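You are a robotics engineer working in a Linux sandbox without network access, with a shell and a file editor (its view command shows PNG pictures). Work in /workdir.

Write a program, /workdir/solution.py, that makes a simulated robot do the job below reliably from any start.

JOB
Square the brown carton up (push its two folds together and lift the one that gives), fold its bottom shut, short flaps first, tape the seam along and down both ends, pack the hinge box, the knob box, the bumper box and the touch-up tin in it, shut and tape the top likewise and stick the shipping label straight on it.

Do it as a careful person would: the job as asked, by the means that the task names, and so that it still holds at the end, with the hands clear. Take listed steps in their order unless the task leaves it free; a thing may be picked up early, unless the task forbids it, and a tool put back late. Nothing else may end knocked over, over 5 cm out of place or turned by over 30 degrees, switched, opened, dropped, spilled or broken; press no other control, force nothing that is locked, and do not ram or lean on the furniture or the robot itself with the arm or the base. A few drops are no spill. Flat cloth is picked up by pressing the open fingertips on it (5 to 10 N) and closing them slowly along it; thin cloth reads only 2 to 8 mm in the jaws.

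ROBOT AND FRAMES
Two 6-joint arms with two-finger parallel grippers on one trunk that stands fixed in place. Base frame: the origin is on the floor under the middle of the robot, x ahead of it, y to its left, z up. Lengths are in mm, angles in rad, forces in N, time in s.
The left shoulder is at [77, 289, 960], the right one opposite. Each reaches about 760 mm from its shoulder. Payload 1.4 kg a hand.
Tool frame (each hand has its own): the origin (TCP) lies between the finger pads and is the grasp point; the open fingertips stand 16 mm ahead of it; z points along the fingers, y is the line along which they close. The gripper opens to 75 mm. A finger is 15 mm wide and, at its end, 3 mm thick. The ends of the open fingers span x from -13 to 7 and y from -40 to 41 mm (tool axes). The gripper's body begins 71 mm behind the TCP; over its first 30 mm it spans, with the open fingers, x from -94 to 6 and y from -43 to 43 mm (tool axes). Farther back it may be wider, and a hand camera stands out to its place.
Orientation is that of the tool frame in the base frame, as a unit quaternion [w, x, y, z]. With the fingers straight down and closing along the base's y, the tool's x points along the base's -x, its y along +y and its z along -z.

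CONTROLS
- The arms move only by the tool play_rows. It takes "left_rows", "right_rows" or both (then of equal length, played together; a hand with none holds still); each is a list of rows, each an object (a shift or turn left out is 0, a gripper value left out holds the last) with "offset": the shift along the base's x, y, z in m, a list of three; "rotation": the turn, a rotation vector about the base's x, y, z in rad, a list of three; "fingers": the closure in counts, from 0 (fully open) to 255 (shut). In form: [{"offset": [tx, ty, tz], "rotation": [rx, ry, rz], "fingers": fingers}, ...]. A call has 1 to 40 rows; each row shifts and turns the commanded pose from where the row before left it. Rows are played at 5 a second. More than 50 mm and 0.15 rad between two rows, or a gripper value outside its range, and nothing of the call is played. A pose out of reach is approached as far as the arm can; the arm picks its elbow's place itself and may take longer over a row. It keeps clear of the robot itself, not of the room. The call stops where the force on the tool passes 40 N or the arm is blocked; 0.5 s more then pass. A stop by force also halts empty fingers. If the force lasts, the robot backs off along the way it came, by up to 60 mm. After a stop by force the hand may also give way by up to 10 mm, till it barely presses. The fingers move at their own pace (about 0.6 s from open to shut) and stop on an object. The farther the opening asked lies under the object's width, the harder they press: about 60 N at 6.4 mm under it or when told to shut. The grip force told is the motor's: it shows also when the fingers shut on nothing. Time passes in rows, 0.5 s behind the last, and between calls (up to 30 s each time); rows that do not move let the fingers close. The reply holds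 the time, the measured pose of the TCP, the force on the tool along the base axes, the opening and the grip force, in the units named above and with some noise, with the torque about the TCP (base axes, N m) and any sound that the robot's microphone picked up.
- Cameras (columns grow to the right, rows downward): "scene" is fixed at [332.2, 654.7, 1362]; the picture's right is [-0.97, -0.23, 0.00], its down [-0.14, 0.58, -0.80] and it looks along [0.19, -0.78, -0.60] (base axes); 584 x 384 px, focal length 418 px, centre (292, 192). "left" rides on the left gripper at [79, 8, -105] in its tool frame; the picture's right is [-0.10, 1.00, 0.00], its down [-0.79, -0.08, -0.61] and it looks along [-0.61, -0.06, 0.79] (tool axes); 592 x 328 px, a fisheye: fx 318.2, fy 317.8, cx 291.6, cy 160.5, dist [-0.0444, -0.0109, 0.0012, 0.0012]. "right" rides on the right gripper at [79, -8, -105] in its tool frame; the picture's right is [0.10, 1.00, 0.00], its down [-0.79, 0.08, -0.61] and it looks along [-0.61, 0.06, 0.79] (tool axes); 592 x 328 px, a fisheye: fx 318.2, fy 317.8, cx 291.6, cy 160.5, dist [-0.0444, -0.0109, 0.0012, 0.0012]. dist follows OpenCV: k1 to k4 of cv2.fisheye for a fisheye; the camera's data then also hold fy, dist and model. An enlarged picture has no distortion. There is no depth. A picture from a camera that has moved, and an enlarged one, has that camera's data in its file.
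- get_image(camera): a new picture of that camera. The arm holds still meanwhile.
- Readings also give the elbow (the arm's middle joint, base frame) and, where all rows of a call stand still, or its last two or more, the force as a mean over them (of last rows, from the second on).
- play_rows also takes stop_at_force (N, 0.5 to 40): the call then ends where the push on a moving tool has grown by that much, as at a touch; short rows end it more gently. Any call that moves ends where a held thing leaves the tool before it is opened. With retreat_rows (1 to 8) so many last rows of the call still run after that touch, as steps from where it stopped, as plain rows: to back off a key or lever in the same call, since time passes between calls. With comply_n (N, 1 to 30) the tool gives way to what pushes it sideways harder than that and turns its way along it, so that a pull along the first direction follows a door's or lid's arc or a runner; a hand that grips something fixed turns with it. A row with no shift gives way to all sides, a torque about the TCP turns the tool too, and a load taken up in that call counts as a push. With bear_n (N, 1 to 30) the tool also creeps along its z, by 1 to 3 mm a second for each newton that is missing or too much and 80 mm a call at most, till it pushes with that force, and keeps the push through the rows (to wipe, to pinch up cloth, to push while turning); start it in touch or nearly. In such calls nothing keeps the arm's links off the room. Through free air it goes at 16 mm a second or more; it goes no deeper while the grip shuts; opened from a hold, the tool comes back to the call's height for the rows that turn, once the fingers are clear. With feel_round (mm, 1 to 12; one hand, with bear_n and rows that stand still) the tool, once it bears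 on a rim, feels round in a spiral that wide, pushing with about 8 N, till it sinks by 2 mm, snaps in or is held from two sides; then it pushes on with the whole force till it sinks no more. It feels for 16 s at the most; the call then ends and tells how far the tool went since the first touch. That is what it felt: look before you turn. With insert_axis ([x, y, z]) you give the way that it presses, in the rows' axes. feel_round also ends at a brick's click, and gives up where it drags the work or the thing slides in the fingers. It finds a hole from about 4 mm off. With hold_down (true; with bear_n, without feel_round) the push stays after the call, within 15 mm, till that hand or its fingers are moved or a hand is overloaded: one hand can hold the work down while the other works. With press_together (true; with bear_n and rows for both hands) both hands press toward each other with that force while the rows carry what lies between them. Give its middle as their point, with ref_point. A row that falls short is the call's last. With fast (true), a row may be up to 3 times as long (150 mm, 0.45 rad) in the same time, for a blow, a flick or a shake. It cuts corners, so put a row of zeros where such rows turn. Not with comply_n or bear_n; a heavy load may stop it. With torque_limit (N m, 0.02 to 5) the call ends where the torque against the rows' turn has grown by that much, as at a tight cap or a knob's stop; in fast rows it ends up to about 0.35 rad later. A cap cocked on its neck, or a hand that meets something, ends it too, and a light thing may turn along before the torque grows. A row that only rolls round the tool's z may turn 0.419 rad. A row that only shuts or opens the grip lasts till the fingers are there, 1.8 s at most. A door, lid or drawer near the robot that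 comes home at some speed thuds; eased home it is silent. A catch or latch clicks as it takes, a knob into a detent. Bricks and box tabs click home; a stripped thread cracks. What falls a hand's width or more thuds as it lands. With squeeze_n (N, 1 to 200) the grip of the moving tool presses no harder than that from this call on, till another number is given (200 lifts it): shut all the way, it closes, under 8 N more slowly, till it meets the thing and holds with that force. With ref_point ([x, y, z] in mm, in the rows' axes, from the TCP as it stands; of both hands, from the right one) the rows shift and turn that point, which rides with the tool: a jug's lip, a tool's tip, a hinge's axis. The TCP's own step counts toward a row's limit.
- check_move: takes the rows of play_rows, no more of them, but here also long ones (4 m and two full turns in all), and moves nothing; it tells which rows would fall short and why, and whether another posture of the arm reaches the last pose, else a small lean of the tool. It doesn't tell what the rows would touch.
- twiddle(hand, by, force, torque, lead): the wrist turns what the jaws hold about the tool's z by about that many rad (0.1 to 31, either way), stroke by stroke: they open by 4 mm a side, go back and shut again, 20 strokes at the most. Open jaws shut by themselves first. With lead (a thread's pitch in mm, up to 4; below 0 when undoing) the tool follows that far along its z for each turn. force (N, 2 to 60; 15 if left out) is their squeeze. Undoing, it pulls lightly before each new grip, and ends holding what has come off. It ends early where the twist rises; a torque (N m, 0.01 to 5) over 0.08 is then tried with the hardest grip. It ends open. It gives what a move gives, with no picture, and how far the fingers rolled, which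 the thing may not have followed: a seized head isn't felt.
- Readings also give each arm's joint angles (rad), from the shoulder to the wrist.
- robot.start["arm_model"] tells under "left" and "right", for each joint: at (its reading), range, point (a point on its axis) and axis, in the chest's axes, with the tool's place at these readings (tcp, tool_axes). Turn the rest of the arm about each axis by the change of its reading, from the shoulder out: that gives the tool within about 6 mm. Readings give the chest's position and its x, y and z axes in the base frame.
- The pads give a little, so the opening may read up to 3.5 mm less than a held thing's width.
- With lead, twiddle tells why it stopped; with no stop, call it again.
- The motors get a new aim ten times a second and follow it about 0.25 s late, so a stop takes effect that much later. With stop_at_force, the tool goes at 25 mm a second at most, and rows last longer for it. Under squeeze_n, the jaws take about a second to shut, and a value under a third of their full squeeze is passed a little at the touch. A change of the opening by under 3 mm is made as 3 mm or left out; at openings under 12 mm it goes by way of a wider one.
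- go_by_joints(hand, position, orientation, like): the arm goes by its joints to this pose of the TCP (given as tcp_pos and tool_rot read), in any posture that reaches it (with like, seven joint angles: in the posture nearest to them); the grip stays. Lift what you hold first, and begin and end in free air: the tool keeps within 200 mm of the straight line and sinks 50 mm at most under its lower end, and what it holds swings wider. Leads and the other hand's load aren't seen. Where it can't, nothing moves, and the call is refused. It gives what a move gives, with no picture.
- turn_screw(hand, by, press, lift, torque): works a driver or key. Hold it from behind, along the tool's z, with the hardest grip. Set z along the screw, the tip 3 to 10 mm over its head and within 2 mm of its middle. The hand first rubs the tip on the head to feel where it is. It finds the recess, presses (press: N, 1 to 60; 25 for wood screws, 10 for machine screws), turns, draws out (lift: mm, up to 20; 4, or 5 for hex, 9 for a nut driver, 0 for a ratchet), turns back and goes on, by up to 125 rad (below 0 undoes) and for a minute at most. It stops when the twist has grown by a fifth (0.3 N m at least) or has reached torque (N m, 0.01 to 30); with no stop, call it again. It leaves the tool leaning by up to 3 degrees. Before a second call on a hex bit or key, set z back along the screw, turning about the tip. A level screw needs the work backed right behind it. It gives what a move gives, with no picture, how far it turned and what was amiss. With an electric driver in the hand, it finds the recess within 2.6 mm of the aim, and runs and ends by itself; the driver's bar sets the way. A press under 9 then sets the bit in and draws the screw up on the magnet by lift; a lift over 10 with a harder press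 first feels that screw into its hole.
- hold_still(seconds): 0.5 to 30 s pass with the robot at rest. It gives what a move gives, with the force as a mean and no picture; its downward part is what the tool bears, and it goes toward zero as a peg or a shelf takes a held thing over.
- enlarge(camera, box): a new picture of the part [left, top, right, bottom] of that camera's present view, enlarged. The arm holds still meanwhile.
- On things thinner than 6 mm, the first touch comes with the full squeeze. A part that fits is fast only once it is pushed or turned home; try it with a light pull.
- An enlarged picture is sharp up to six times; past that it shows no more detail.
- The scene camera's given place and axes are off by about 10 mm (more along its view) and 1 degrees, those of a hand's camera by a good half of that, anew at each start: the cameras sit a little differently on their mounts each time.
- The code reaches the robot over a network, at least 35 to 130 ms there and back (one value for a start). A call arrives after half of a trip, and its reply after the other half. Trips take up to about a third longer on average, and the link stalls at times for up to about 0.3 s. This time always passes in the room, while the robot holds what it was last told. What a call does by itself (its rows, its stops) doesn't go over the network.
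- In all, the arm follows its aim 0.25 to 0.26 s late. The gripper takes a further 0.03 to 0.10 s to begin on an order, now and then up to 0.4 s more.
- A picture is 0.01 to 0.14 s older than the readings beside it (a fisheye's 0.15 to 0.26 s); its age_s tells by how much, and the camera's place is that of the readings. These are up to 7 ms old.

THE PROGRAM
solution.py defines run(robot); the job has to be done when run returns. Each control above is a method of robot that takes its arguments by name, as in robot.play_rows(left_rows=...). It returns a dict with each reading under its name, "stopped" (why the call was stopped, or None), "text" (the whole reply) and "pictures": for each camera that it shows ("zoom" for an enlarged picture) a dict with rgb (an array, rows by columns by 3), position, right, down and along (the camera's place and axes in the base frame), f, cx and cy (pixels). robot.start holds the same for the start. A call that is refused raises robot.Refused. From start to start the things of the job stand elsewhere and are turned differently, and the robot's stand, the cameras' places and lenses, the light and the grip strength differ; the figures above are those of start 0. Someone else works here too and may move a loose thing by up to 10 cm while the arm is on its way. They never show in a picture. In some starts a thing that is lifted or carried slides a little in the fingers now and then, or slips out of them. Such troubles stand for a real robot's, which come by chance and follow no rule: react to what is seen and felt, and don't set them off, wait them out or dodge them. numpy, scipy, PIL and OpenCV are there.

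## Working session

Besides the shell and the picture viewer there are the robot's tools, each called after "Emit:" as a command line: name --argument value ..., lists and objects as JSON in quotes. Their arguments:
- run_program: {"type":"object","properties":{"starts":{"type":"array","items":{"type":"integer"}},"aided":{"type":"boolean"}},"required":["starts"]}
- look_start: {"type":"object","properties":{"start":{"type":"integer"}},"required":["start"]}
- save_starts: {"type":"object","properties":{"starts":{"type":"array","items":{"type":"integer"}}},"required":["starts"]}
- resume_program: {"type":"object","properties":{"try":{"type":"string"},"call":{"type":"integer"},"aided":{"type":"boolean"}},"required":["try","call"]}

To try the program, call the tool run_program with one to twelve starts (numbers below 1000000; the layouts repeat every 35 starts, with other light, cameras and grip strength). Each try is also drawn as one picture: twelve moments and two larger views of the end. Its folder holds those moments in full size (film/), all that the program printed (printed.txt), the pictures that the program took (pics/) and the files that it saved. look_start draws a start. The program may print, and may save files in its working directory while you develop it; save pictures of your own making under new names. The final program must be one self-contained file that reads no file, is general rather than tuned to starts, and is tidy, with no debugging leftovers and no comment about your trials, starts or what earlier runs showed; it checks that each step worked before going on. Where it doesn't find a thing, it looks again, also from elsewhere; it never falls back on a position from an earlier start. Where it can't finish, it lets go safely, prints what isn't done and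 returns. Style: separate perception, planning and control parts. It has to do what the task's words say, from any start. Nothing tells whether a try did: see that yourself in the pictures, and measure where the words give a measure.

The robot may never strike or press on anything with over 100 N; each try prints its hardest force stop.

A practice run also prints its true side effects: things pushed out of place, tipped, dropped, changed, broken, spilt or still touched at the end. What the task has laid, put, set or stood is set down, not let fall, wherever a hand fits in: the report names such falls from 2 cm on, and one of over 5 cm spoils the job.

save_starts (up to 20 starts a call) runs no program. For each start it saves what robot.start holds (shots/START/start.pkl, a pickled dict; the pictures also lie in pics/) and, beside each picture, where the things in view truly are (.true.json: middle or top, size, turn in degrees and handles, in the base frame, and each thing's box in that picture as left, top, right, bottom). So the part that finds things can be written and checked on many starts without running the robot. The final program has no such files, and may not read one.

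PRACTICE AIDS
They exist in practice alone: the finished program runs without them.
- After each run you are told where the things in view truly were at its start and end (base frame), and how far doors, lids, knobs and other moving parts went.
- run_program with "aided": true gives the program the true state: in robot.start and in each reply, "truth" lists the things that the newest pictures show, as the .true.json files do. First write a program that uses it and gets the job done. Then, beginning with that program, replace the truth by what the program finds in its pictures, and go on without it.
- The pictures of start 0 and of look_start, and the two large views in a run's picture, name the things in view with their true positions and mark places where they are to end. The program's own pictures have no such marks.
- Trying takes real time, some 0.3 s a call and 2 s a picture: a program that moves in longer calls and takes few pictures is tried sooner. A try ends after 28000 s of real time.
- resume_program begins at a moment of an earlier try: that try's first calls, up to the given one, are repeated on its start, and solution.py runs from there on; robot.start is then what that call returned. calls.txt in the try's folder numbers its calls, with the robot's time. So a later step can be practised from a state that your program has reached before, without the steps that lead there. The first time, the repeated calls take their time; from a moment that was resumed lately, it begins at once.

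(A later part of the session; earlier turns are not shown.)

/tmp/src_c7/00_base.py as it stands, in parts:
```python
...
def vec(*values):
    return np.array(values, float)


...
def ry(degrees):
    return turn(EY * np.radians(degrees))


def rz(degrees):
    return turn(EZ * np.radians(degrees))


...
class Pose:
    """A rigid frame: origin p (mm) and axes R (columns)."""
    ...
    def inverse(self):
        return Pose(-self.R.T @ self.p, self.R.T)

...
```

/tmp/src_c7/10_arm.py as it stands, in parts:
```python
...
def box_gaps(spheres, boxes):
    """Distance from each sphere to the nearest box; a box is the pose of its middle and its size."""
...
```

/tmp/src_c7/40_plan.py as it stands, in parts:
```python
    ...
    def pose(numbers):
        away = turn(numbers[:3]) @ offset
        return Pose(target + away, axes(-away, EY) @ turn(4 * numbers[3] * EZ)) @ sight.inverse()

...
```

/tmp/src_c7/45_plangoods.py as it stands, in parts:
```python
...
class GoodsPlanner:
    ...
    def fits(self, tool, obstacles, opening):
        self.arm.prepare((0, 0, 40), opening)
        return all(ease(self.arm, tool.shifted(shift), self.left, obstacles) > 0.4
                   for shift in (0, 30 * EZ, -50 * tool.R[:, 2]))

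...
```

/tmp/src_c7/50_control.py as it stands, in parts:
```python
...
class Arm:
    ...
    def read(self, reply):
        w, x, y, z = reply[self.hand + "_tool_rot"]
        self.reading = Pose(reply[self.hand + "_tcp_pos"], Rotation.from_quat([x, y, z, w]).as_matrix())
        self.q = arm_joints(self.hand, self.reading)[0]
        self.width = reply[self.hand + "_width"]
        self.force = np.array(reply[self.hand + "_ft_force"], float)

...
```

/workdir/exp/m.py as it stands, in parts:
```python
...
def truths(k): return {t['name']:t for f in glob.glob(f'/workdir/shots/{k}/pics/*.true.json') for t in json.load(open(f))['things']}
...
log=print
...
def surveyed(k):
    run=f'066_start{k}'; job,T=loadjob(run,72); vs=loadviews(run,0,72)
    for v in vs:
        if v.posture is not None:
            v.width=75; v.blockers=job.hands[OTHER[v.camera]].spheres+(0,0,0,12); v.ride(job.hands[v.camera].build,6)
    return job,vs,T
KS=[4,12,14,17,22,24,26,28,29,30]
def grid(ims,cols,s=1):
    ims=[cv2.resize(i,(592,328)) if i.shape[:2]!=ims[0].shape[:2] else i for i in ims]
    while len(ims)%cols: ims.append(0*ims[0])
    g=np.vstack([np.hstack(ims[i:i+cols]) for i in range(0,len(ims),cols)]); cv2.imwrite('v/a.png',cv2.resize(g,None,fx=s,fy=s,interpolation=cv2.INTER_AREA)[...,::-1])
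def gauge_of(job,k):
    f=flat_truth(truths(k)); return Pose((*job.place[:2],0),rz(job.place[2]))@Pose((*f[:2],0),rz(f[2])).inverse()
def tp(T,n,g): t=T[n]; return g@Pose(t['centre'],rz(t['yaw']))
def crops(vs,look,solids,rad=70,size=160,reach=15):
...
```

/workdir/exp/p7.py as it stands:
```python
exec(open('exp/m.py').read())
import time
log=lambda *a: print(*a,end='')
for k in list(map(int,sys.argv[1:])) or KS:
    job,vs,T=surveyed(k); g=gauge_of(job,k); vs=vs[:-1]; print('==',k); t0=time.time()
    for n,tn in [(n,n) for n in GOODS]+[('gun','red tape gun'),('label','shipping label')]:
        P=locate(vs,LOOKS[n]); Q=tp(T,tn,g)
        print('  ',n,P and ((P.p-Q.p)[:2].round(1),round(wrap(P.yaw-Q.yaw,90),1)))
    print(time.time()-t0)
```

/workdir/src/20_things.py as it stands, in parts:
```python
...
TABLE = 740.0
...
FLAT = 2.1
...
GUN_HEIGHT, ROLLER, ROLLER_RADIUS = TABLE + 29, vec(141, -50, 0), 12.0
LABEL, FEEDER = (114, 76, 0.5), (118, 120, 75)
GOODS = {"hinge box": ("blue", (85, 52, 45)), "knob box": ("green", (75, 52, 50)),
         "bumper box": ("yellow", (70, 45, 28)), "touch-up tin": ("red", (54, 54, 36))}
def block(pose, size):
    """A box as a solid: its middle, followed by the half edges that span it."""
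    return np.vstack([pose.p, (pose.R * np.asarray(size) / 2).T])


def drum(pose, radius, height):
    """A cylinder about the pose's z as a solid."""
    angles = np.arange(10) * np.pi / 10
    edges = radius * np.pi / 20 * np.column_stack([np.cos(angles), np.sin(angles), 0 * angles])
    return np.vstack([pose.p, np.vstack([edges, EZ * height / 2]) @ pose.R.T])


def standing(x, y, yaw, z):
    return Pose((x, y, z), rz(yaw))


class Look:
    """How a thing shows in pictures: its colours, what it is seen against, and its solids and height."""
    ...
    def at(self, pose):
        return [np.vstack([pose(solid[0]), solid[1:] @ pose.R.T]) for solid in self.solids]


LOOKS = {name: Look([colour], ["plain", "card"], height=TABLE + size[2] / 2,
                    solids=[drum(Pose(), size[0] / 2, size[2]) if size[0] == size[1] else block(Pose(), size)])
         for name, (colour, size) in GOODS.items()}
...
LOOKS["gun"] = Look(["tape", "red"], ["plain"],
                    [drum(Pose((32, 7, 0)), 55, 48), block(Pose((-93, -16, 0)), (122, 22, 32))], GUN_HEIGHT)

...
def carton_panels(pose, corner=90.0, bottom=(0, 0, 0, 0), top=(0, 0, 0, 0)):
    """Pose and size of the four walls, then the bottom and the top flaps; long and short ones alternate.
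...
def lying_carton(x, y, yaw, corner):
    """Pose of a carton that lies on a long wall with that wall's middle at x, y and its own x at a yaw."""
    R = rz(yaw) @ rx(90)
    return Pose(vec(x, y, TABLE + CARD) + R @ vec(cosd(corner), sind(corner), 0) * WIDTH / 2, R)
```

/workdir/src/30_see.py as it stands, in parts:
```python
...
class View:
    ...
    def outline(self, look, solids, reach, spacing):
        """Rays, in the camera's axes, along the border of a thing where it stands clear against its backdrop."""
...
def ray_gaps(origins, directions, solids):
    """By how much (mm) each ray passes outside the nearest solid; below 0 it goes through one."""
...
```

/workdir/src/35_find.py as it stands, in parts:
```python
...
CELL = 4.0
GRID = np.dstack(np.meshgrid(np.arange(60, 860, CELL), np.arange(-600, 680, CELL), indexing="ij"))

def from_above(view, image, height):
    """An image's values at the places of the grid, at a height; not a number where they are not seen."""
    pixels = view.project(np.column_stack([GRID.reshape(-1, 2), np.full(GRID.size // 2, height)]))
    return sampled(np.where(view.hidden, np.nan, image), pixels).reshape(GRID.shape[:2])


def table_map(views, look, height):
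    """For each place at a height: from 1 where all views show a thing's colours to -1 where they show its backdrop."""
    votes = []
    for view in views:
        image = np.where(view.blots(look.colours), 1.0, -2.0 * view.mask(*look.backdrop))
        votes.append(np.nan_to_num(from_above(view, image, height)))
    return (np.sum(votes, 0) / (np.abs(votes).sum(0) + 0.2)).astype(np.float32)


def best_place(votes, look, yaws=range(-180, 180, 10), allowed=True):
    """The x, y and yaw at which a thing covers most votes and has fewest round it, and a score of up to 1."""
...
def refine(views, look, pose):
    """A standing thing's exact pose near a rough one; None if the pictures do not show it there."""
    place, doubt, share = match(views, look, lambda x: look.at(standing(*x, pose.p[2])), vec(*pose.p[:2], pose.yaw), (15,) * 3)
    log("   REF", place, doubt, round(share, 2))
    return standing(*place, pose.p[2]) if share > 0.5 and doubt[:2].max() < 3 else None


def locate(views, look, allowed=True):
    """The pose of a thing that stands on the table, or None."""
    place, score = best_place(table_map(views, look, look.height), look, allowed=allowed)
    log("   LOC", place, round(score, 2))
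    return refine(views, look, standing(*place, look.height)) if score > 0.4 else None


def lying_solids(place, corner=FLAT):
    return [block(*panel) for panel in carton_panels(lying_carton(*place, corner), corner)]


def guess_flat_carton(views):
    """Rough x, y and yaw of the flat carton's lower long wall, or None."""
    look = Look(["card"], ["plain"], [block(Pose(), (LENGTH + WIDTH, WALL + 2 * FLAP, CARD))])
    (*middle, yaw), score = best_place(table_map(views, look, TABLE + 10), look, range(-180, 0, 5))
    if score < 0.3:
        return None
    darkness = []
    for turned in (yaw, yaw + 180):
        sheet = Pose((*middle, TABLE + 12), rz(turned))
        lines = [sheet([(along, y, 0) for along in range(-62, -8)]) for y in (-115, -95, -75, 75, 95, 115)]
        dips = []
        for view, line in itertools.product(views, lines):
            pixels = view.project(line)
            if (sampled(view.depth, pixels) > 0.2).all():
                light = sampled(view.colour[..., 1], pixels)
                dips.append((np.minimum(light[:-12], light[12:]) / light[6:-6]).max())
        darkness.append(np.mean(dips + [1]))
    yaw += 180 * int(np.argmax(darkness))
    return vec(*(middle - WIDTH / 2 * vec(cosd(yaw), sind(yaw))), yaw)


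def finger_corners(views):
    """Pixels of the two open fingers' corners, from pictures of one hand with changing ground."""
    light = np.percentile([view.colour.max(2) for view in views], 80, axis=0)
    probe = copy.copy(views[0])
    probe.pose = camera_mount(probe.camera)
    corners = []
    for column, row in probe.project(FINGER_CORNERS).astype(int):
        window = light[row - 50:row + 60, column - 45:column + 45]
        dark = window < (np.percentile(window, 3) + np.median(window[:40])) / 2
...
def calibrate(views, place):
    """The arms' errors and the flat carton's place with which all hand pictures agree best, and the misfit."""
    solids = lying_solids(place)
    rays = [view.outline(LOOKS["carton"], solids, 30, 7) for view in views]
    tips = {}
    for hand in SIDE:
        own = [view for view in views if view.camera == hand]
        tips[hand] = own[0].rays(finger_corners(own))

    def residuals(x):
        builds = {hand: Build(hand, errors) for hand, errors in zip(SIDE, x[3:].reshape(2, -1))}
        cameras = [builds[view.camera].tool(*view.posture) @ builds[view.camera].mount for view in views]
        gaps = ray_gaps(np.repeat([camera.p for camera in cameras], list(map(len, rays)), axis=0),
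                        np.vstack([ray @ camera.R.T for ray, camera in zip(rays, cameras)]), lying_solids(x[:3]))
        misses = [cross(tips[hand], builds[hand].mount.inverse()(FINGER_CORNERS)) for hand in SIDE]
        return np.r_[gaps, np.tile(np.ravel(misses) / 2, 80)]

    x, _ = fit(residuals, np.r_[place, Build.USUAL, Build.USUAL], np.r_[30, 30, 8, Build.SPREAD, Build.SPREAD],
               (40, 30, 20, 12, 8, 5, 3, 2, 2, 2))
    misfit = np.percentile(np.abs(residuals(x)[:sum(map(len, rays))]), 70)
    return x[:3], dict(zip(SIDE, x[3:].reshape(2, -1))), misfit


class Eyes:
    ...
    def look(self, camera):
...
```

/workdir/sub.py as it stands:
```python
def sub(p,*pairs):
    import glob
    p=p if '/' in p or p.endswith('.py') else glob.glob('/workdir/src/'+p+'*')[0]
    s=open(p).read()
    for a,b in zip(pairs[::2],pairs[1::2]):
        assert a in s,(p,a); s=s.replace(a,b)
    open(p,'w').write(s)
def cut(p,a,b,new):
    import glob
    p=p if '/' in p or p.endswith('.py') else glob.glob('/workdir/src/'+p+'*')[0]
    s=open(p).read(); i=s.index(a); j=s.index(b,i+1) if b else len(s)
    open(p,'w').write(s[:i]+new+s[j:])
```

View /workdir/v/a.png

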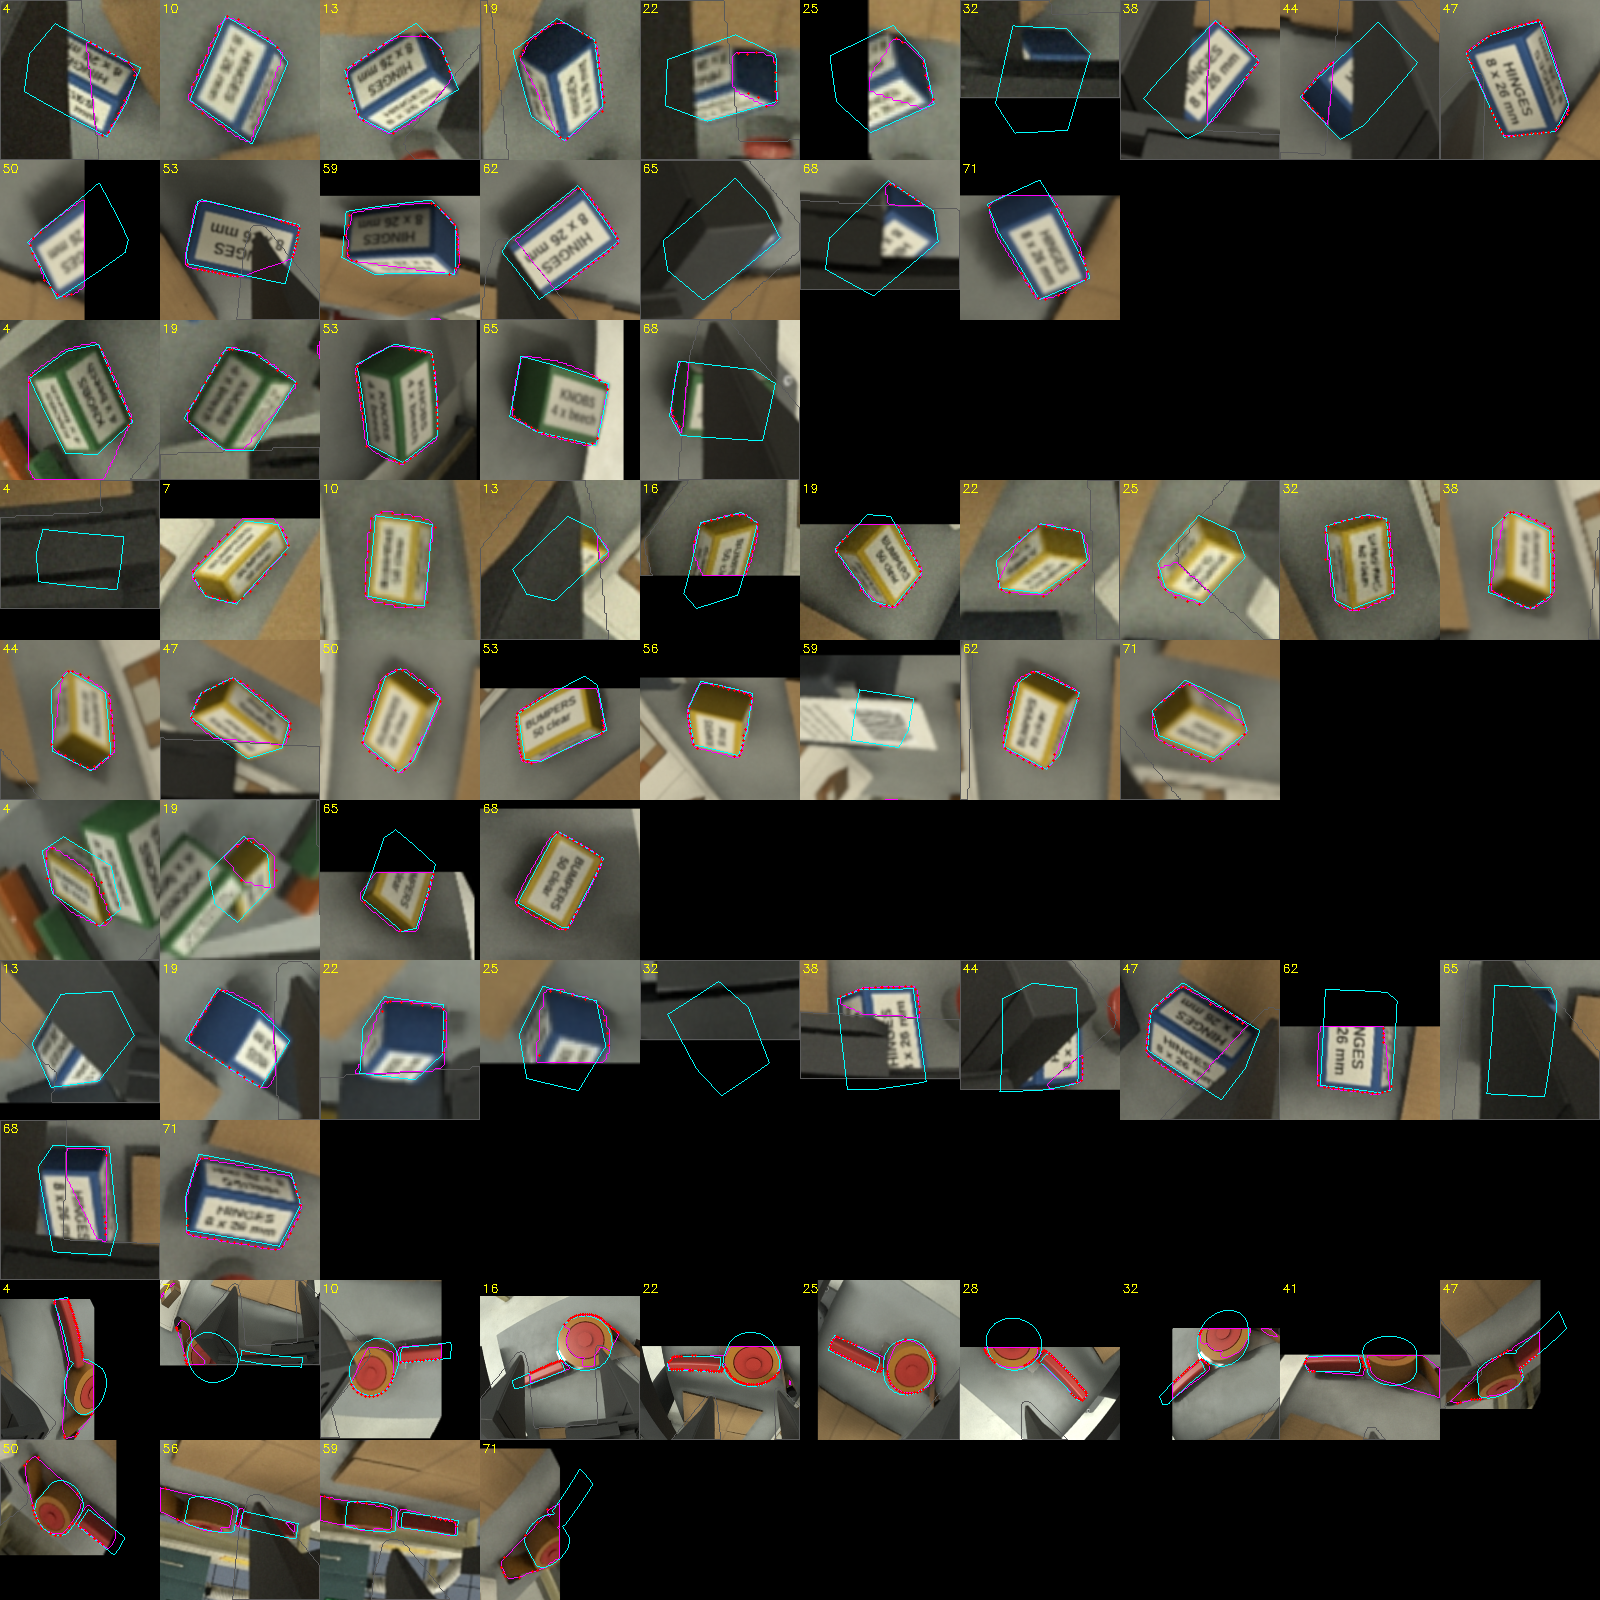

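```bash
cd /workdir && python3 - <<'E'
from sub import *
sub('35','''        votes.append(np.nan_to_num(from_above(view, image, height)))
    return (np.sum(votes, 0) / (np.abs(votes).sum(0) + 0.2)).astype(np.float32)''','''        slant = np.linalg.norm(GRID - view.pose.p[:2], axis=2) / (view.pose.p[2] - height)
        votes.append(np.nan_to_num(from_above(view, image, height)) / (1 + slant ** 2) ** 2)
    return (np.sum(votes, 0) / (np.abs(votes).sum(0) + 0.1)).astype(np.float32)''')
E
cat > exp/p10.py <<'E'
exec(open('exp/m.py').read())
from scipy.optimize import least_squares
D={'gun':[], 'touch-up tin':[]}
for k in KS:
    job,vs,T=surveyed(k); g=gauge_of(job,k)
    for n,tn in (('gun','red tape gun'),('touch-up tin',)*2):
        P=tp(T,tn,g); I=P.inverse()
        for v in vs[:-1]:
            r=v.outline(LOOKS[n],LOOKS[n].at(P),15,4)@(I.R@v.pose.R).T
            D[n].append(np.column_stack([np.tile(I(v.pose.p),(len(r),1)),r]))
G=np.vstack(D['gun']); N=np.vstack(D['touch-up tin'])
f=lambda x: ray_gaps(G[:,:3],G[:,3:],[drum(Pose(x[:3]),x[3],x[4]),block(Pose(x[5:8],rz(x[11])),x[8:11])])
r=least_squares(f,[32,7,0,55,48,-93,-16,0,122,22,32,0],loss='cauchy',f_scale=2); print(r.x,np.percentile(np.abs(r.fun),[50,80]),len(G))
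f=lambda x: ray_gaps(N[:,:3],N[:,3:],[drum(Pose(x[:3]),x[3],x[4])])
r=least_squares(f,[0,0,10,27,15],loss='cauchy',f_scale=2); print(r.x,np.percentile(np.abs(r.fun),[50,80]),len(N))
E
python3 exp/p10.py
```

```text
[ 37.45   9.29   1.75  53.16  47.12 -87.63 -17.12   0.67 128.38  19.94  27.25   0.12] [1.33 3.72] 3039
[ 0.06  0.03 13.23 27.09  8.83] [1.18 2.44] 1278
```

```bash
cd /workdir && python3 - <<'E'
from sub import *
cut('20','LOOKS = {name','LOOKS["carton"]','''LOOKS = {name: Look([colour], ["plain", "card"], [block(Pose(), size)], TABLE + size[2] / 2)
         for name, (colour, size) in GOODS.items()}
LOOKS["touch-up tin"].solids = [drum(Pose((0, 0, 13.5)), 27, 9)]
''')
sub('20','[drum(Pose((32, 7, 0)), 55, 48), block(Pose((-93, -16, 0)), (122, 22, 32))]','[drum(Pose((37.5, 9.3, 1.7)), 53, 47), block(Pose((-87.6, -17, 0.7)), (128, 20, 27))]')
sub('35','table_map(views, look, look.height), look, allowed','table_map(views, look, look.height + look.solids[0][0, 2]), look, allowed')
E
python3 exp/p7.py | cut -c1-150 | sed 's/np.float64//;s/array//'
```

```text
== 4
   LOC [672.  60.  70.] 0.83   REF [664.39  64.59  79.45] [0.41 0.33 0.78] 0.88   hinge box (([-0.6, -1.3]), (-0.2))
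   LOC [ 328. -280.   60.] 0.85   REF [ 324.84 -279.67   59.56] [0.3  0.33 0.67] 0.96   knob box (([-2.3, -3.3]), (-0.1))
   LOC [572. -36. 170.] 0.91   REF [572.5  -37.13 172.  ] [0.32 0.32 0.78] 0.86   bumper box (([ 0. , -1.5]), (0.3))
   LOC [ 428. -260.  170.] 0.97   REF [ 426.21 -259.48  167.41] [0.37 0.45 5.92] 0.94   touch-up tin (([-2.1, -3.6]), (-36.3))
   LOC [476. 504.  10.] 0.8   REF [471.1  499.08   5.03] [0.6  0.36 0.23] 0.74   gun (([-1.2, -0.8]), (0.3))
   LOC [ 668. -152.  170.] 0.87   REF [ 666.45 -153.59  169.01] [0.47 0.39 0.61] 0.87   label (([-0.4, -4.4]), (0.3))
8.621224880218506
== 12
   LOC [ 396. -144.   40.] 0.89   REF [ 392.11 -143.72   44.93] [0.28 0.31 0.58] 0.91   hinge box (([-1.1,  0.2]), (-0.4))
   LOC [ 248. -312.  160.] 0.72   REF [ 251.2  -307.91  167.21] [0.63 0.49 1.1 ] 0.85   knob box (([-2. ,  0.3]), (-2.1))
   LOC [592. -20.  70.] 0.92   REF [589.73 -19.28  73.14] [0.36 0.37 0.79] 0.9   bumper box (([1. , 0.1]), (-0.2))
   LOC [ 444. -312.  170.] 0.94   REF [ 444.75 -310.02  169.98] [0.41 0.45 6.87] 0.92   touch-up tin (([-1.4, -0.4]), (-8.3))
   LOC [412. 444.   0.] 0.81   REF [409.57 448.04   4.48] [0.56 0.31 0.22] 0.82   gun (([-0.9,  0.1]), (0.2))
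   LOC [ 572. -216.    0.] 0.79   REF [ 572.16 -216.3    -1.18] [0.36 0.31 0.45] 0.93   label (([-1.2, -0.1]), (-0.5))
7.876324415206909
== 14
   LOC [ 568. -448.  160.] 0.89   REF [ 563.55 -446.59  158.69] [0.48 0.45 0.84] 0.78   hinge box (([-0.1, -2.3]), (0.3))
   LOC [ 436. -272.   40.] 0.89   REF [ 431.93 -266.9    43.31] [0.35 0.38 0.78] 0.92   knob box (([-0.6, -1. ]), (-0.1))
   LOC [ 552. -328.  170.] 0.93   REF [ 551.29 -328.45  168.31] [0.49 0.45 0.96] 0.86   bumper box (([ 0.4, -1.3]), (-0.1))
   LOC [ 704. -100.  150.] 0.92   REF [706.1  -98.33 149.2 ] [0.63 0.6  8.61] 0.91   touch-up tin (([-0.3, -0.5]), (43.8))
   LOC [536. 340.   0.] 0.72   REF [538.49 346.29   4.49] [0.42 0.36 0.21] 0.79   gun (([-2.5,  0.3]), (0.1))
   LOC [ 704. -320.    0.] 0.83   REF [ 704.84 -319.46    0.05] [0.66 0.37 0.65] 0.84   label (([-0.2, -1.6]), (0.7))
8.703229665756226
== 17
   LOC [ 484. -196.   50.] 0.86   REF [ 477.61 -194.73   41.46] [0.34 0.38 0.74] 0.88   hinge box (([-0.3, -0.7]), (0.0))
   LOC [ 572. -356.  110.] 0.88   REF [ 567.41 -352.68  106.29] [0.47 0.46 0.98] 0.91   knob box (([-2.6, -1.3]), (-0.1))
   LOC [700. -84. 100.] 0.73   REF [703.66 -83.56 105.12] [0.73 0.59 1.51] 0.72   bumper box (([ 0.6, -1.1]), (-2.3))
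   LOC [ 372. -320.  170.] 0.96   REF [ 372.11 -320.23  168.34] [0.42 0.41 6.18] 0.94   touch-up tin (([-2.7, -0.4]), (-20.1))
   LOC [568. 452.  10.] 0.73   REF [565.21 453.49  12.57] [0.57 0.37 0.22] 0.74   gun (([ 1.1, -1.1]), (0.2))
   LOC [ 668. -208.    0.] 0.9   REF [ 666.13 -207.43    0.07] [0.43 0.31 0.51] 0.92   label (([-0.8, -1.7]), (-0.3))
7.18544864654541
== 22
   LOC [ 428. -136.   40.] 0.92   REF [ 425.68 -134.45   35.74] [0.28 0.28 0.53] 0.94   hinge box (([ 3.8, -1.6]), (0.1))
   LOC [528. -56. 100.] 0.85   REF [524.89 -56.77  99.86] [0.22 0.33 0.53] 0.94   knob box (([ 3.5, -0.2]), (0.2))
   LOC [736. -72. 160.] 0.8   REF [740.49 -74.92 162.56] [0.65 0.61 1.35] 0.72   bumper box (([4.2, 1. ]), (-0.1))
   LOC [ 516. -284.  120.] 0.89   REF [ 514.62 -283.22  118.5 ] [0.64 0.63 8.78] 0.89   touch-up tin (([ 3.7, -0.8]), (-11.1))
   LOC [604. 520.  10.] 0.75   REF [609.13 519.71   7.44] [0.72 0.49 0.28] 0.74   gun (([-3.1,  0.8]), (0.8))
   LOC [ 664. -196.  160.] 0.84   REF [ 662.34 -197.9   156.76] [0.42 0.37 0.57] 0.91   label (([3.9, 0.5]), (1.1))
7.558907747268677
== 24
   LOC [488. -32.  60.] 0.85   REF [485.51 -29.2   57.35] [0.28 0.34 0.58] 0.88   hinge box (([-2.6,  0.2]), (-0.7))
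   LOC [ 412. -204.   90.] 0.92   REF [ 408.6  -203.04   86.45] [0.26 0.36 0.59] 0.91   knob box (([-3.7,  0.5]), (-0.6))
   LOC [ 576. -232.  110.] 0.91   REF [ 575.74 -230.97  107.92] [0.43 0.43 0.92] 0.84   bumper box (([-3.6, -0.7]), (-0.2))
   LOC [ 600. -120.  170.] 0.95   REF [ 600.37 -120.39  169.1 ] [0.43 0.47 6.95] 0.95   touch-up tin (([-2.8, -1.2]), (-14.0))
   LOC [512. 580.  10.] 0.76   REF [507.58 575.89   6.  ] [0.72 0.51 0.32] 0.72   gun (([2.4, 0.3]), (-0.1))
   LOC [ 752. -132.  160.] 0.83   REF [ 749.87 -130.16  158.26] [0.55 0.5  0.75] 0.85   label (([-2.3, -2.1]), (0.2))
7.623010873794556
== 26
   LOC [ 484. -228.   90.] 0.76   REF [ 477.11 -226.04   86.16] [0.45 0.37 0.76] 0.81   hinge box (([2.6, 0.8]), (1.9))
   LOC [ 276. -336.  160.] 0.76   REF [ 270.84 -333.71  157.89] [0.65 0.55 1.03] 0.91   knob box (([0.8, 0.2]), (0.6))
   LOC [ 272. -456.   50.] 0.89   REF [ 270.65 -453.92   55.86] [0.63 0.65 1.36] 0.71   bumper box (([1., 1.]), (0.6))
   LOC [ 592. -212.  120.] 0.95   REF [ 590.41 -210.57  118.16] [0.5  0.47 7.16] 0.92   touch-up tin (([1.9, 1.7]), (-20.1))
   LOC [376. 324.   0.] 0.87   REF [373.6  326.59   1.77] [0.4 0.3 0.2] 0.8   gun (([-1.2,  1.9]), (0.5))
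   LOC [ 484. -408.   30.] 0.91   REF [ 483.88 -406.67   28.86] [0.38 0.36 0.53] 0.87   label (([2.4, 1.2]), (0.6))
7.460987329483032
== 28
   LOC [ 608. -416.   10.] 0.84   REF [ 603.08 -411.98    8.47] [0.59 0.46 0.83] 0.83   hinge box (([1.5, 0. ]), (-1.0))
   LOC [ 576. -132.    0.] 0.78   REF [ 579.7  -130.49    0.94] [0.31 0.44 0.83] 0.83   knob box (([1.3, 1.3]), (1.5))
   LOC [ 576. -240.  160.] 0.91   REF [ 573.29 -236.34  154.38] [0.47 0.43 1.01] 0.86   bumper box (([1.9, 1.3]), (-1.0))
   LOC [ 496. -348.  170.] 0.93   REF [ 495.38 -348.74  172.52] [0.61 0.63 8.06] 0.87   touch-up tin (([0.1, 0.2]), (22.1))
   LOC [680. 424.  10.] 0.62   REF [695.44 421.59   4.6 ] [0.64 0.42 0.25] 0.69   gun (([-1.6,  0.5]), (0.2))
   LOC [ 780. -272.  170.] 0.83   REF [ 779.9  -272.18  170.72] [0.6  0.46 0.74] 0.91   label (([2.9, 0.6]), (0.3))
7.765060186386108
== 29
   LOC [ 396. -324.   80.] 0.88   REF [ 390.92 -325.77   71.8 ] [0.32 0.38 0.63] 0.83   hinge box (([-0.9, -0.3]), (0.1))
   LOC [ 264. -336.   40.] 0.79   REF [ 265.27 -332.66   48.47] [0.49 0.51 1.  ] 0.75   knob box (([-0.5, -1. ]), (0.8))
   LOC [ 596. -416.    0.] 0.86   REF [ 591.1  -413.8     1.43] [0.61 0.51 1.16] 0.86   bumper box (([-2.2, -1.1]), (-0.2))
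   LOC [ 408. -184.  170.] 0.98   REF [ 408.34 -185.51  168.25] [0.35 0.41 6.01] 0.85   touch-up tin (([-0.3, -1. ]), (-22.4))
   LOC [384. 352.   0.] 0.87   REF [379.32 356.62   2.84] [0.36 0.29 0.2 ] 0.78   gun (([0.4, 1. ]), (0.2))
   LOC [ 508. -304.   20.] 0.89   REF [ 508.57 -303.35   19.38] [0.45 0.41 0.57] 0.85   label (([-1.4, -1.2]), (-0.3))
8.34602403640747
== 30
   LOC [ 408. -284.  100.] 0.89   REF [ 404.22 -281.    102.77] [0.32 0.38 0.62] 0.86   hinge box (([-1.5, -2.4]), (0.0))
   LOC [ 296. -412.  150.] 0.89   REF [ 297.32 -411.78  147.5 ] [0.48 0.48 1.04] 0.88   knob box (([-3.1, -1.8]), (-0.3))
   LOC [ 604. -116.   40.] 0.89   REF [ 599.32 -114.88   45.17] [0.47 0.44 0.96] 0.83   bumper box (([-0.2, -1.9]), (-1.6))
   LOC [ 396. -400.  170.] 0.96   REF [ 396.24 -398.09  169.98] [0.49 0.48 7.2 ] 0.87   touch-up tin (([-2. , -2.4]), (-34.8))
   LOC [392. 348.  10.] 0.81   REF [391.01 348.21   5.9 ] [0.37 0.27 0.18] 0.77   gun (([ 0.5, -1.1]), (0.2))
   LOC [ 520. -412.   30.] 0.88   REF [ 522.03 -411.08   34.83] [0.47 0.46 0.69] 0.93   label (([-1.4, -3. ]), (0.1))
7.565525531768799
```

```bash
cd /workdir && python3 - <<'E'
from sub import *
sub('35','np.arange(60, 860, CELL), np.arange(-600, 680, CELL)','np.arange(130, 940, CELL), np.arange(-720, 760, CELL)')
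E
cat > exp/p11.py <<'E'
exec(open('exp/m.py').read())
def steps(views):
    total,seen=0,0.05
    for view in views:
        light=from_above(view,np.where(view.depth<0.2,np.log(view.light),np.nan),TABLE)
        slant = np.linalg.norm(GRID - view.pose.p[:2], axis=2) / (view.pose.p[2] - TABLE)
        g=np.clip(np.gradient(light),-0.1,0.1)*10; w=np.isfinite(g)/(1+slant**2)
        total,seen=total+np.nan_to_num(g)*w,seen+w
    return total/seen
ims=[]
for k in list(map(int,sys.argv[1:])) or KS:
    job,vs,T=surveyed(k); vs=vs[:-1]
    S=steps(vs); tb=table_map(vs,Look(['gaudy'],['plain']),TABLE+30)
    im=np.dstack([128+127*S[0],128+127*S[0],128+127*S[0]]); im[...,0]=np.clip(im[...,0]+127*S[1],0,255); im[tb>0.3,2]=0
    ims.append(im[::-1,::-1].astype(np.uint8))
grid(ims,3,1.4)
E
python3 exp/p11.py
```

```text
(no output)
```

View /workdir/v/a.png

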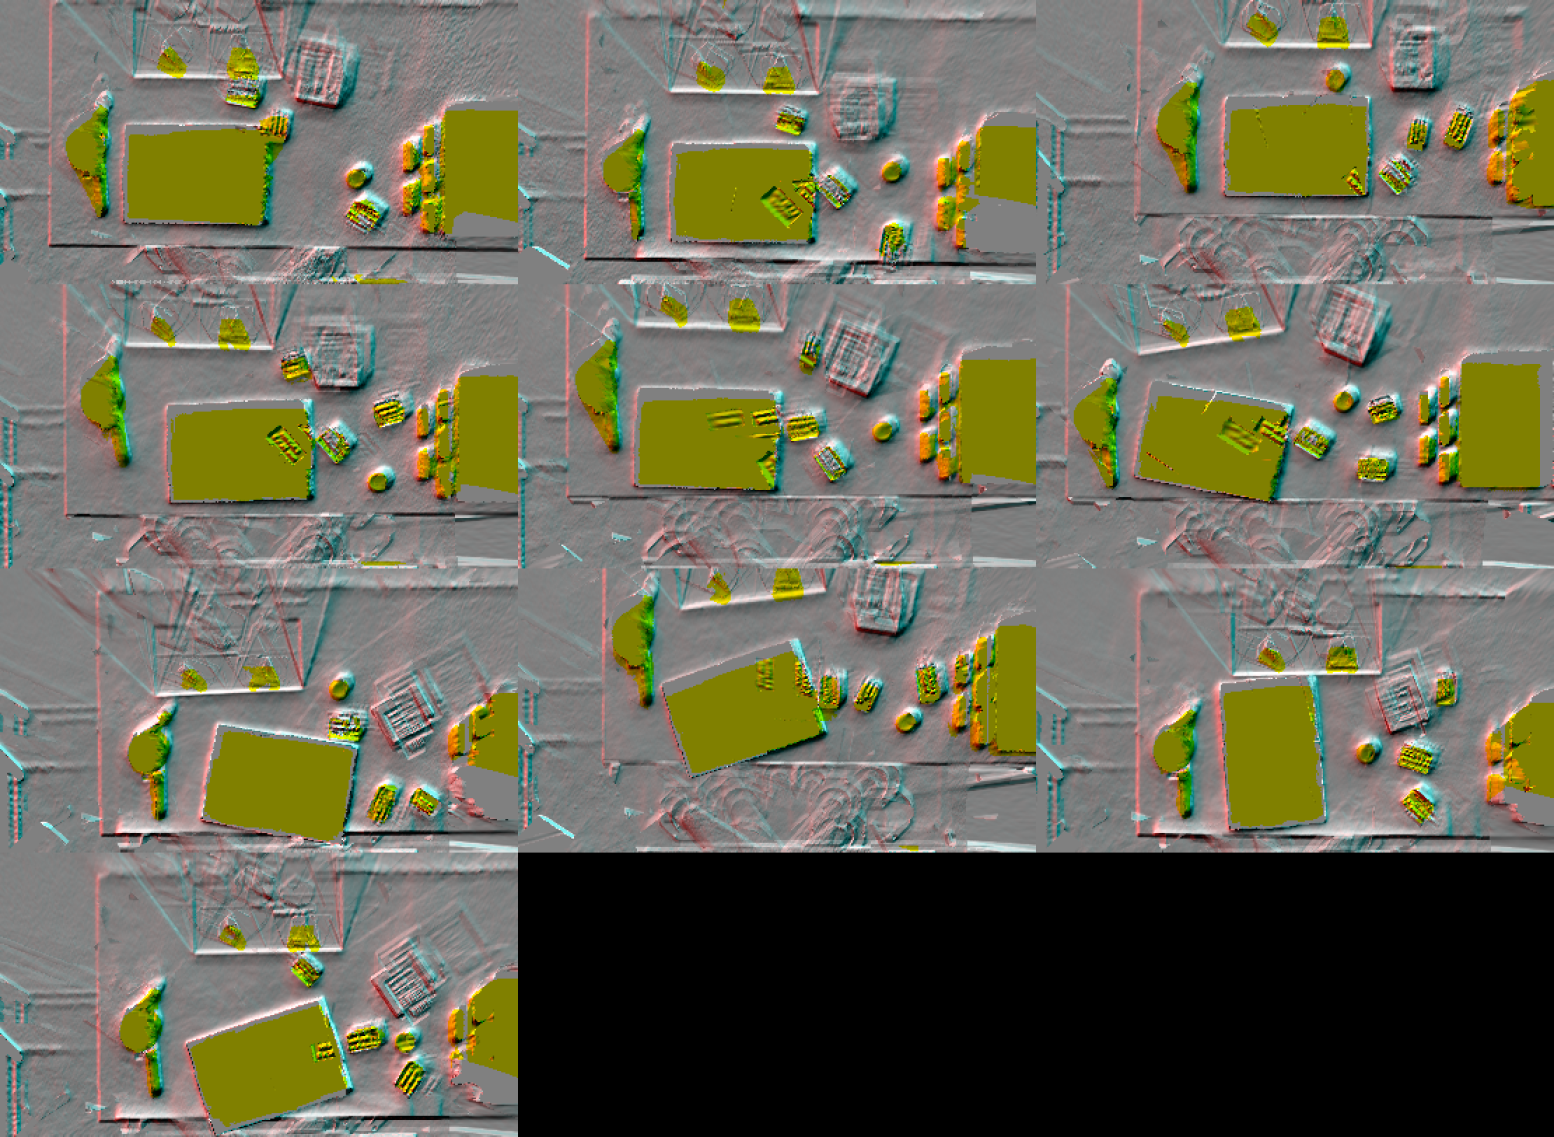

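```bash
cd /workdir && python3 - <<'E'
from sub import *
cut('35','def locate(','def lying_solids','''def locate(views, look, allowed=True):
    """The pose of a thing that stands on the table, or None. Of several likely places, the best fit is taken."""
    votes, found = table_map(views, look, look.height + look.solids[0][0, 2]), {0: None}
    for _ in range(3):
        place, score = best_place(votes, look, allowed=allowed)
        if score < 0.4:
            break
        pose, share = refine(views, look, standing(*place, look.height))
        log("   LOC", place, round(score, 2), round(share, 2))
        if pose:
            found[score + share] = pose
        allowed = allowed & (np.linalg.norm(GRID - place[:2], axis=2) > 50)
    return found[max(found)]


def light_steps(views):
    """How the light on grey things changes along x and along y, in the table's plane."""
    total, seen = 0, 0.05
    for view in views:
        steps = np.gradient(from_above(view, np.where(view.depth < 0.2, np.log(view.light), np.nan), TABLE))
        weights = np.isfinite(steps) * steepness(view, TABLE)
        total, seen = total + np.nan_to_num(np.clip(steps, -0.1, 0.1)) * weights, seen + weights
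    return (10 * total / seen).astype(np.float32)


def find_table(steps):
    """The x of the table's near edge and the y of its left edge, beyond which the lighter floor shows."""
    xs, ys = GRID[:, 0, 0], GRID[0, :, 1]
    near = xs[np.argmax(ndimage.uniform_filter1d(np.maximum(-steps[0], 0).mean(1), 3) * (xs < 450))]
    return near, ys[np.argmax(ndimage.uniform_filter1d(np.median(steps[1][xs > near], 0), 3) * (ys > 300))]


def find_leaflet(steps, edge):
    """The leaflet as a box, from the light line where it stands on the table."""
    foot = Look([], [], [block(Pose(), (12, LEAFLET[1], 1))])
    place, _ = best_place(steps[0] - np.median(steps[0], 1, keepdims=True), foot, range(-30, 31, 2), GRID[..., 0] > edge + 250)
    return standing(*place, TABLE) @ Pose(R=ry(LEAFLET_LEAN)) @ Pose(np.multiply(LEAFLET, (0.5, 0, 0.5))), LEAFLET


def find_clutter(views, edge, known):
    """Boxes round what else stands, or could not be seen, on the right of the table."""
    cells = np.column_stack([GRID.reshape(-1, 2), np.tile((TABLE + 5, 0), (GRID.size // 2, 1))])
    strange = table_map(views, Look(["card", "gaudy"], ["plain", "dark"]), TABLE + 30) > -0.1
    strange &= (box_gaps(cells, known) > 20).reshape(strange.shape) & (GRID[..., 0] > edge + 20) & (GRID[..., 1] < -250)
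    strange = cv2.morphologyEx(strange.astype(np.uint8), cv2.MORPH_OPEN, np.ones((4, 4)))
    boxes = []
    for column, row, columns, rows, _ in cv2.connectedComponentsWithStats(strange)[2][1:]:
        size = CELL * vec(rows, columns)
        boxes.append((Pose((*GRID[row, column] + (size - CELL) / 2, TABLE)), (*size, 2 * CLUTTER_HEIGHT)))
    return boxes


''')
sub('35','''    log("   REF", place, doubt, round(share, 2))
    return standing(*place, pose.p[2]) if share > 0.5 and doubt[:2].max() < 3 else None''','''    return standing(*place, pose.p[2]) if share > 0.5 and doubt[:2].max() < 3 else None, share''',
'''near a rough one; None if the pictures do not show it there."""''','''near a rough one, or None if it is not there; and how well it fits."""''',
'''        slant = np.linalg.norm(GRID - view.pose.p[:2], axis=2) / (view.pose.p[2] - height)
        votes.append(np.nan_to_num(from_above(view, image, height)) / (1 + slant ** 2) ** 2)''','''        votes.append(np.nan_to_num(from_above(view, image, height)) * steepness(view, height) ** 2)''',
'def table_map','''def steepness(view, height):
    """For each place at a height: 1 if it is seen from straight above, less if aslant."""
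    return 1 / (1 + ((GRID - view.pose.p[:2]) ** 2).sum(2) / (view.pose.p[2] - height) ** 2)


def table_map''')
sub('20','LABEL, FEEDER =','LEAFLET, LEAFLET_LEAN, CLUTTER_HEIGHT = (100, 420, 297), 27.0, 45.0\nLABEL, FEEDER =')
E
cat > exp/p12.py <<'E'
exec(open('exp/m.py').read())
ims=[]
for k in list(map(int,sys.argv[1:])) or KS:
    job,vs,T=surveyed(k); vs=vs[:-1]; g=gauge_of(job,k); S=light_steps(vs); e,l=find_table(S); L=find_leaflet(S,e); foot=L[0]((-50,0,-148.5))
    known=[(tp(T,n,g),GOODS[n][1]) for n in GOODS]+[(tp(T,'label feeder',g),FEEDER),L]+carton_panels(lying_carton(*job.place,FLAT),FLAT)
    o={**truths(k),**T}['orange profile block']['centre']
    print(k,'edge',e,o[0]-95,'left',l,l-o[1],'foot',foot,round(L[0].yaw),T.get('leaflet',{}).get('centre'),'y0',o[1],[(int(p.p[0]-s[0]/2),int(p.p[0]+s[0]/2),int(p.p[1]-s[1]/2),int(p.p[1]+s[1]/2)) for p,s in find_clutter(vs,e,known)])
    if k in (26,12): ims+=crops(vs,LOOKS['label'],[block(L[0]@Pose((-50,0,0)),(1,420,297))],300,260)[:12]
grid(ims,6)
E
python3 exp/p12.py
```

```text
4 edge 230.0 225.0 left 616.0 1074.0 foot [722. 164. 740.] 0 None y0 -458.0 [(264, 628, -722, -506), (276, 364, -474, -446), (332, 412, -414, -390), (388, 472, -474, -450), (448, 536, -418, -390), (500, 584, -474, -446)]
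12 edge 190.0 175.0 left 564.0 1072.0 foot [678. 108. 740.] -2 [759.0, 120.0, 873.0] y0 -508.0 [(224, 584, -722, -490), (284, 324, -462, -438), (328, 368, -462, -438), (404, 488, -466, -438), (452, 540, -522, -498)]
14 edge 374.0 325.0 left 464.0 1072.0 foot [810.  12. 740.] 0 None y0 -608.0 [(400, 716, -722, -582), (416, 504, -570, -538), (468, 572, -634, -586), (532, 628, -574, -538), (576, 684, -630, -590), (908, 940, -722, -686)]
17 edge 282.0 275.0 left 572.0 1080.0 foot [766. 192. 740.] -2 None y0 -508.0 [(312, 684, -722, -530), (332, 416, -518, -486), (384, 424, -458, -434), (428, 464, -458, -434), (440, 528, -518, -486), (504, 588, -458, -430), (548, 604, -514, -490), (608, 640, -514, -490)]
22 edge 334.0 325.0 left 616.0 1074.0 foot [822. 216. 740.] -2 None y0 -458.0 [(360, 736, -722, -494), (384, 468, -470, -442), (436, 516, -410, -386), (496, 580, -470, -442), (552, 640, -410, -386), (600, 652, -466, -442), (656, 688, -466, -442)]
24 edge 326.0 325.0 left 668.0 1076.0 foot [778. 260. 740.] 10 None y0 -408.0 [(352, 720, -682, -446), (372, 456, -418, -390), (424, 464, -358, -334), (468, 504, -358, -334), (484, 568, -418, -390), (540, 628, -362, -334), (588, 636, -414, -394), (644, 676, -414, -394), (888, 940, -722, -674)]
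26 edge 182.0 175.0 left 476.0 1084.0 foot [590. 104. 740.] 2 [684.0, 100.0, 873.0] y0 -608.0 [(228, 588, -722, -514), (396, 492, -562, -526), (448, 548, -622, -578)]
28 edge 382.0 375.0 left 512.0 1070.0 foot [854.  92. 740.] 6 None y0 -558.0 [(408, 788, -722, -586), (424, 528, -578, -534), (480, 568, -514, -486), (536, 632, -578, -542), (592, 692, -518, -482), (640, 748, -574, -546)]
29 edge 174.0 175.0 left 468.0 1076.0 foot [642. -16. 740.] 0 [744.0, -10.0, 873.0] y0 -608.0 [(212, 564, -722, -526), (324, 416, -622, -578), (388, 472, -566, -530), (432, 524, -622, -582), (868, 940, -722, -654)]
30 edge 178.0 175.0 left 476.0 1084.0 foot [466.  32. 740.] 18 [755.0, -15.0, 873.0] y0 -608.0 [(228, 584, -722, -522), (404, 492, -562, -526), (448, 544, -618, -578), (884, 940, -710, -630)]
```

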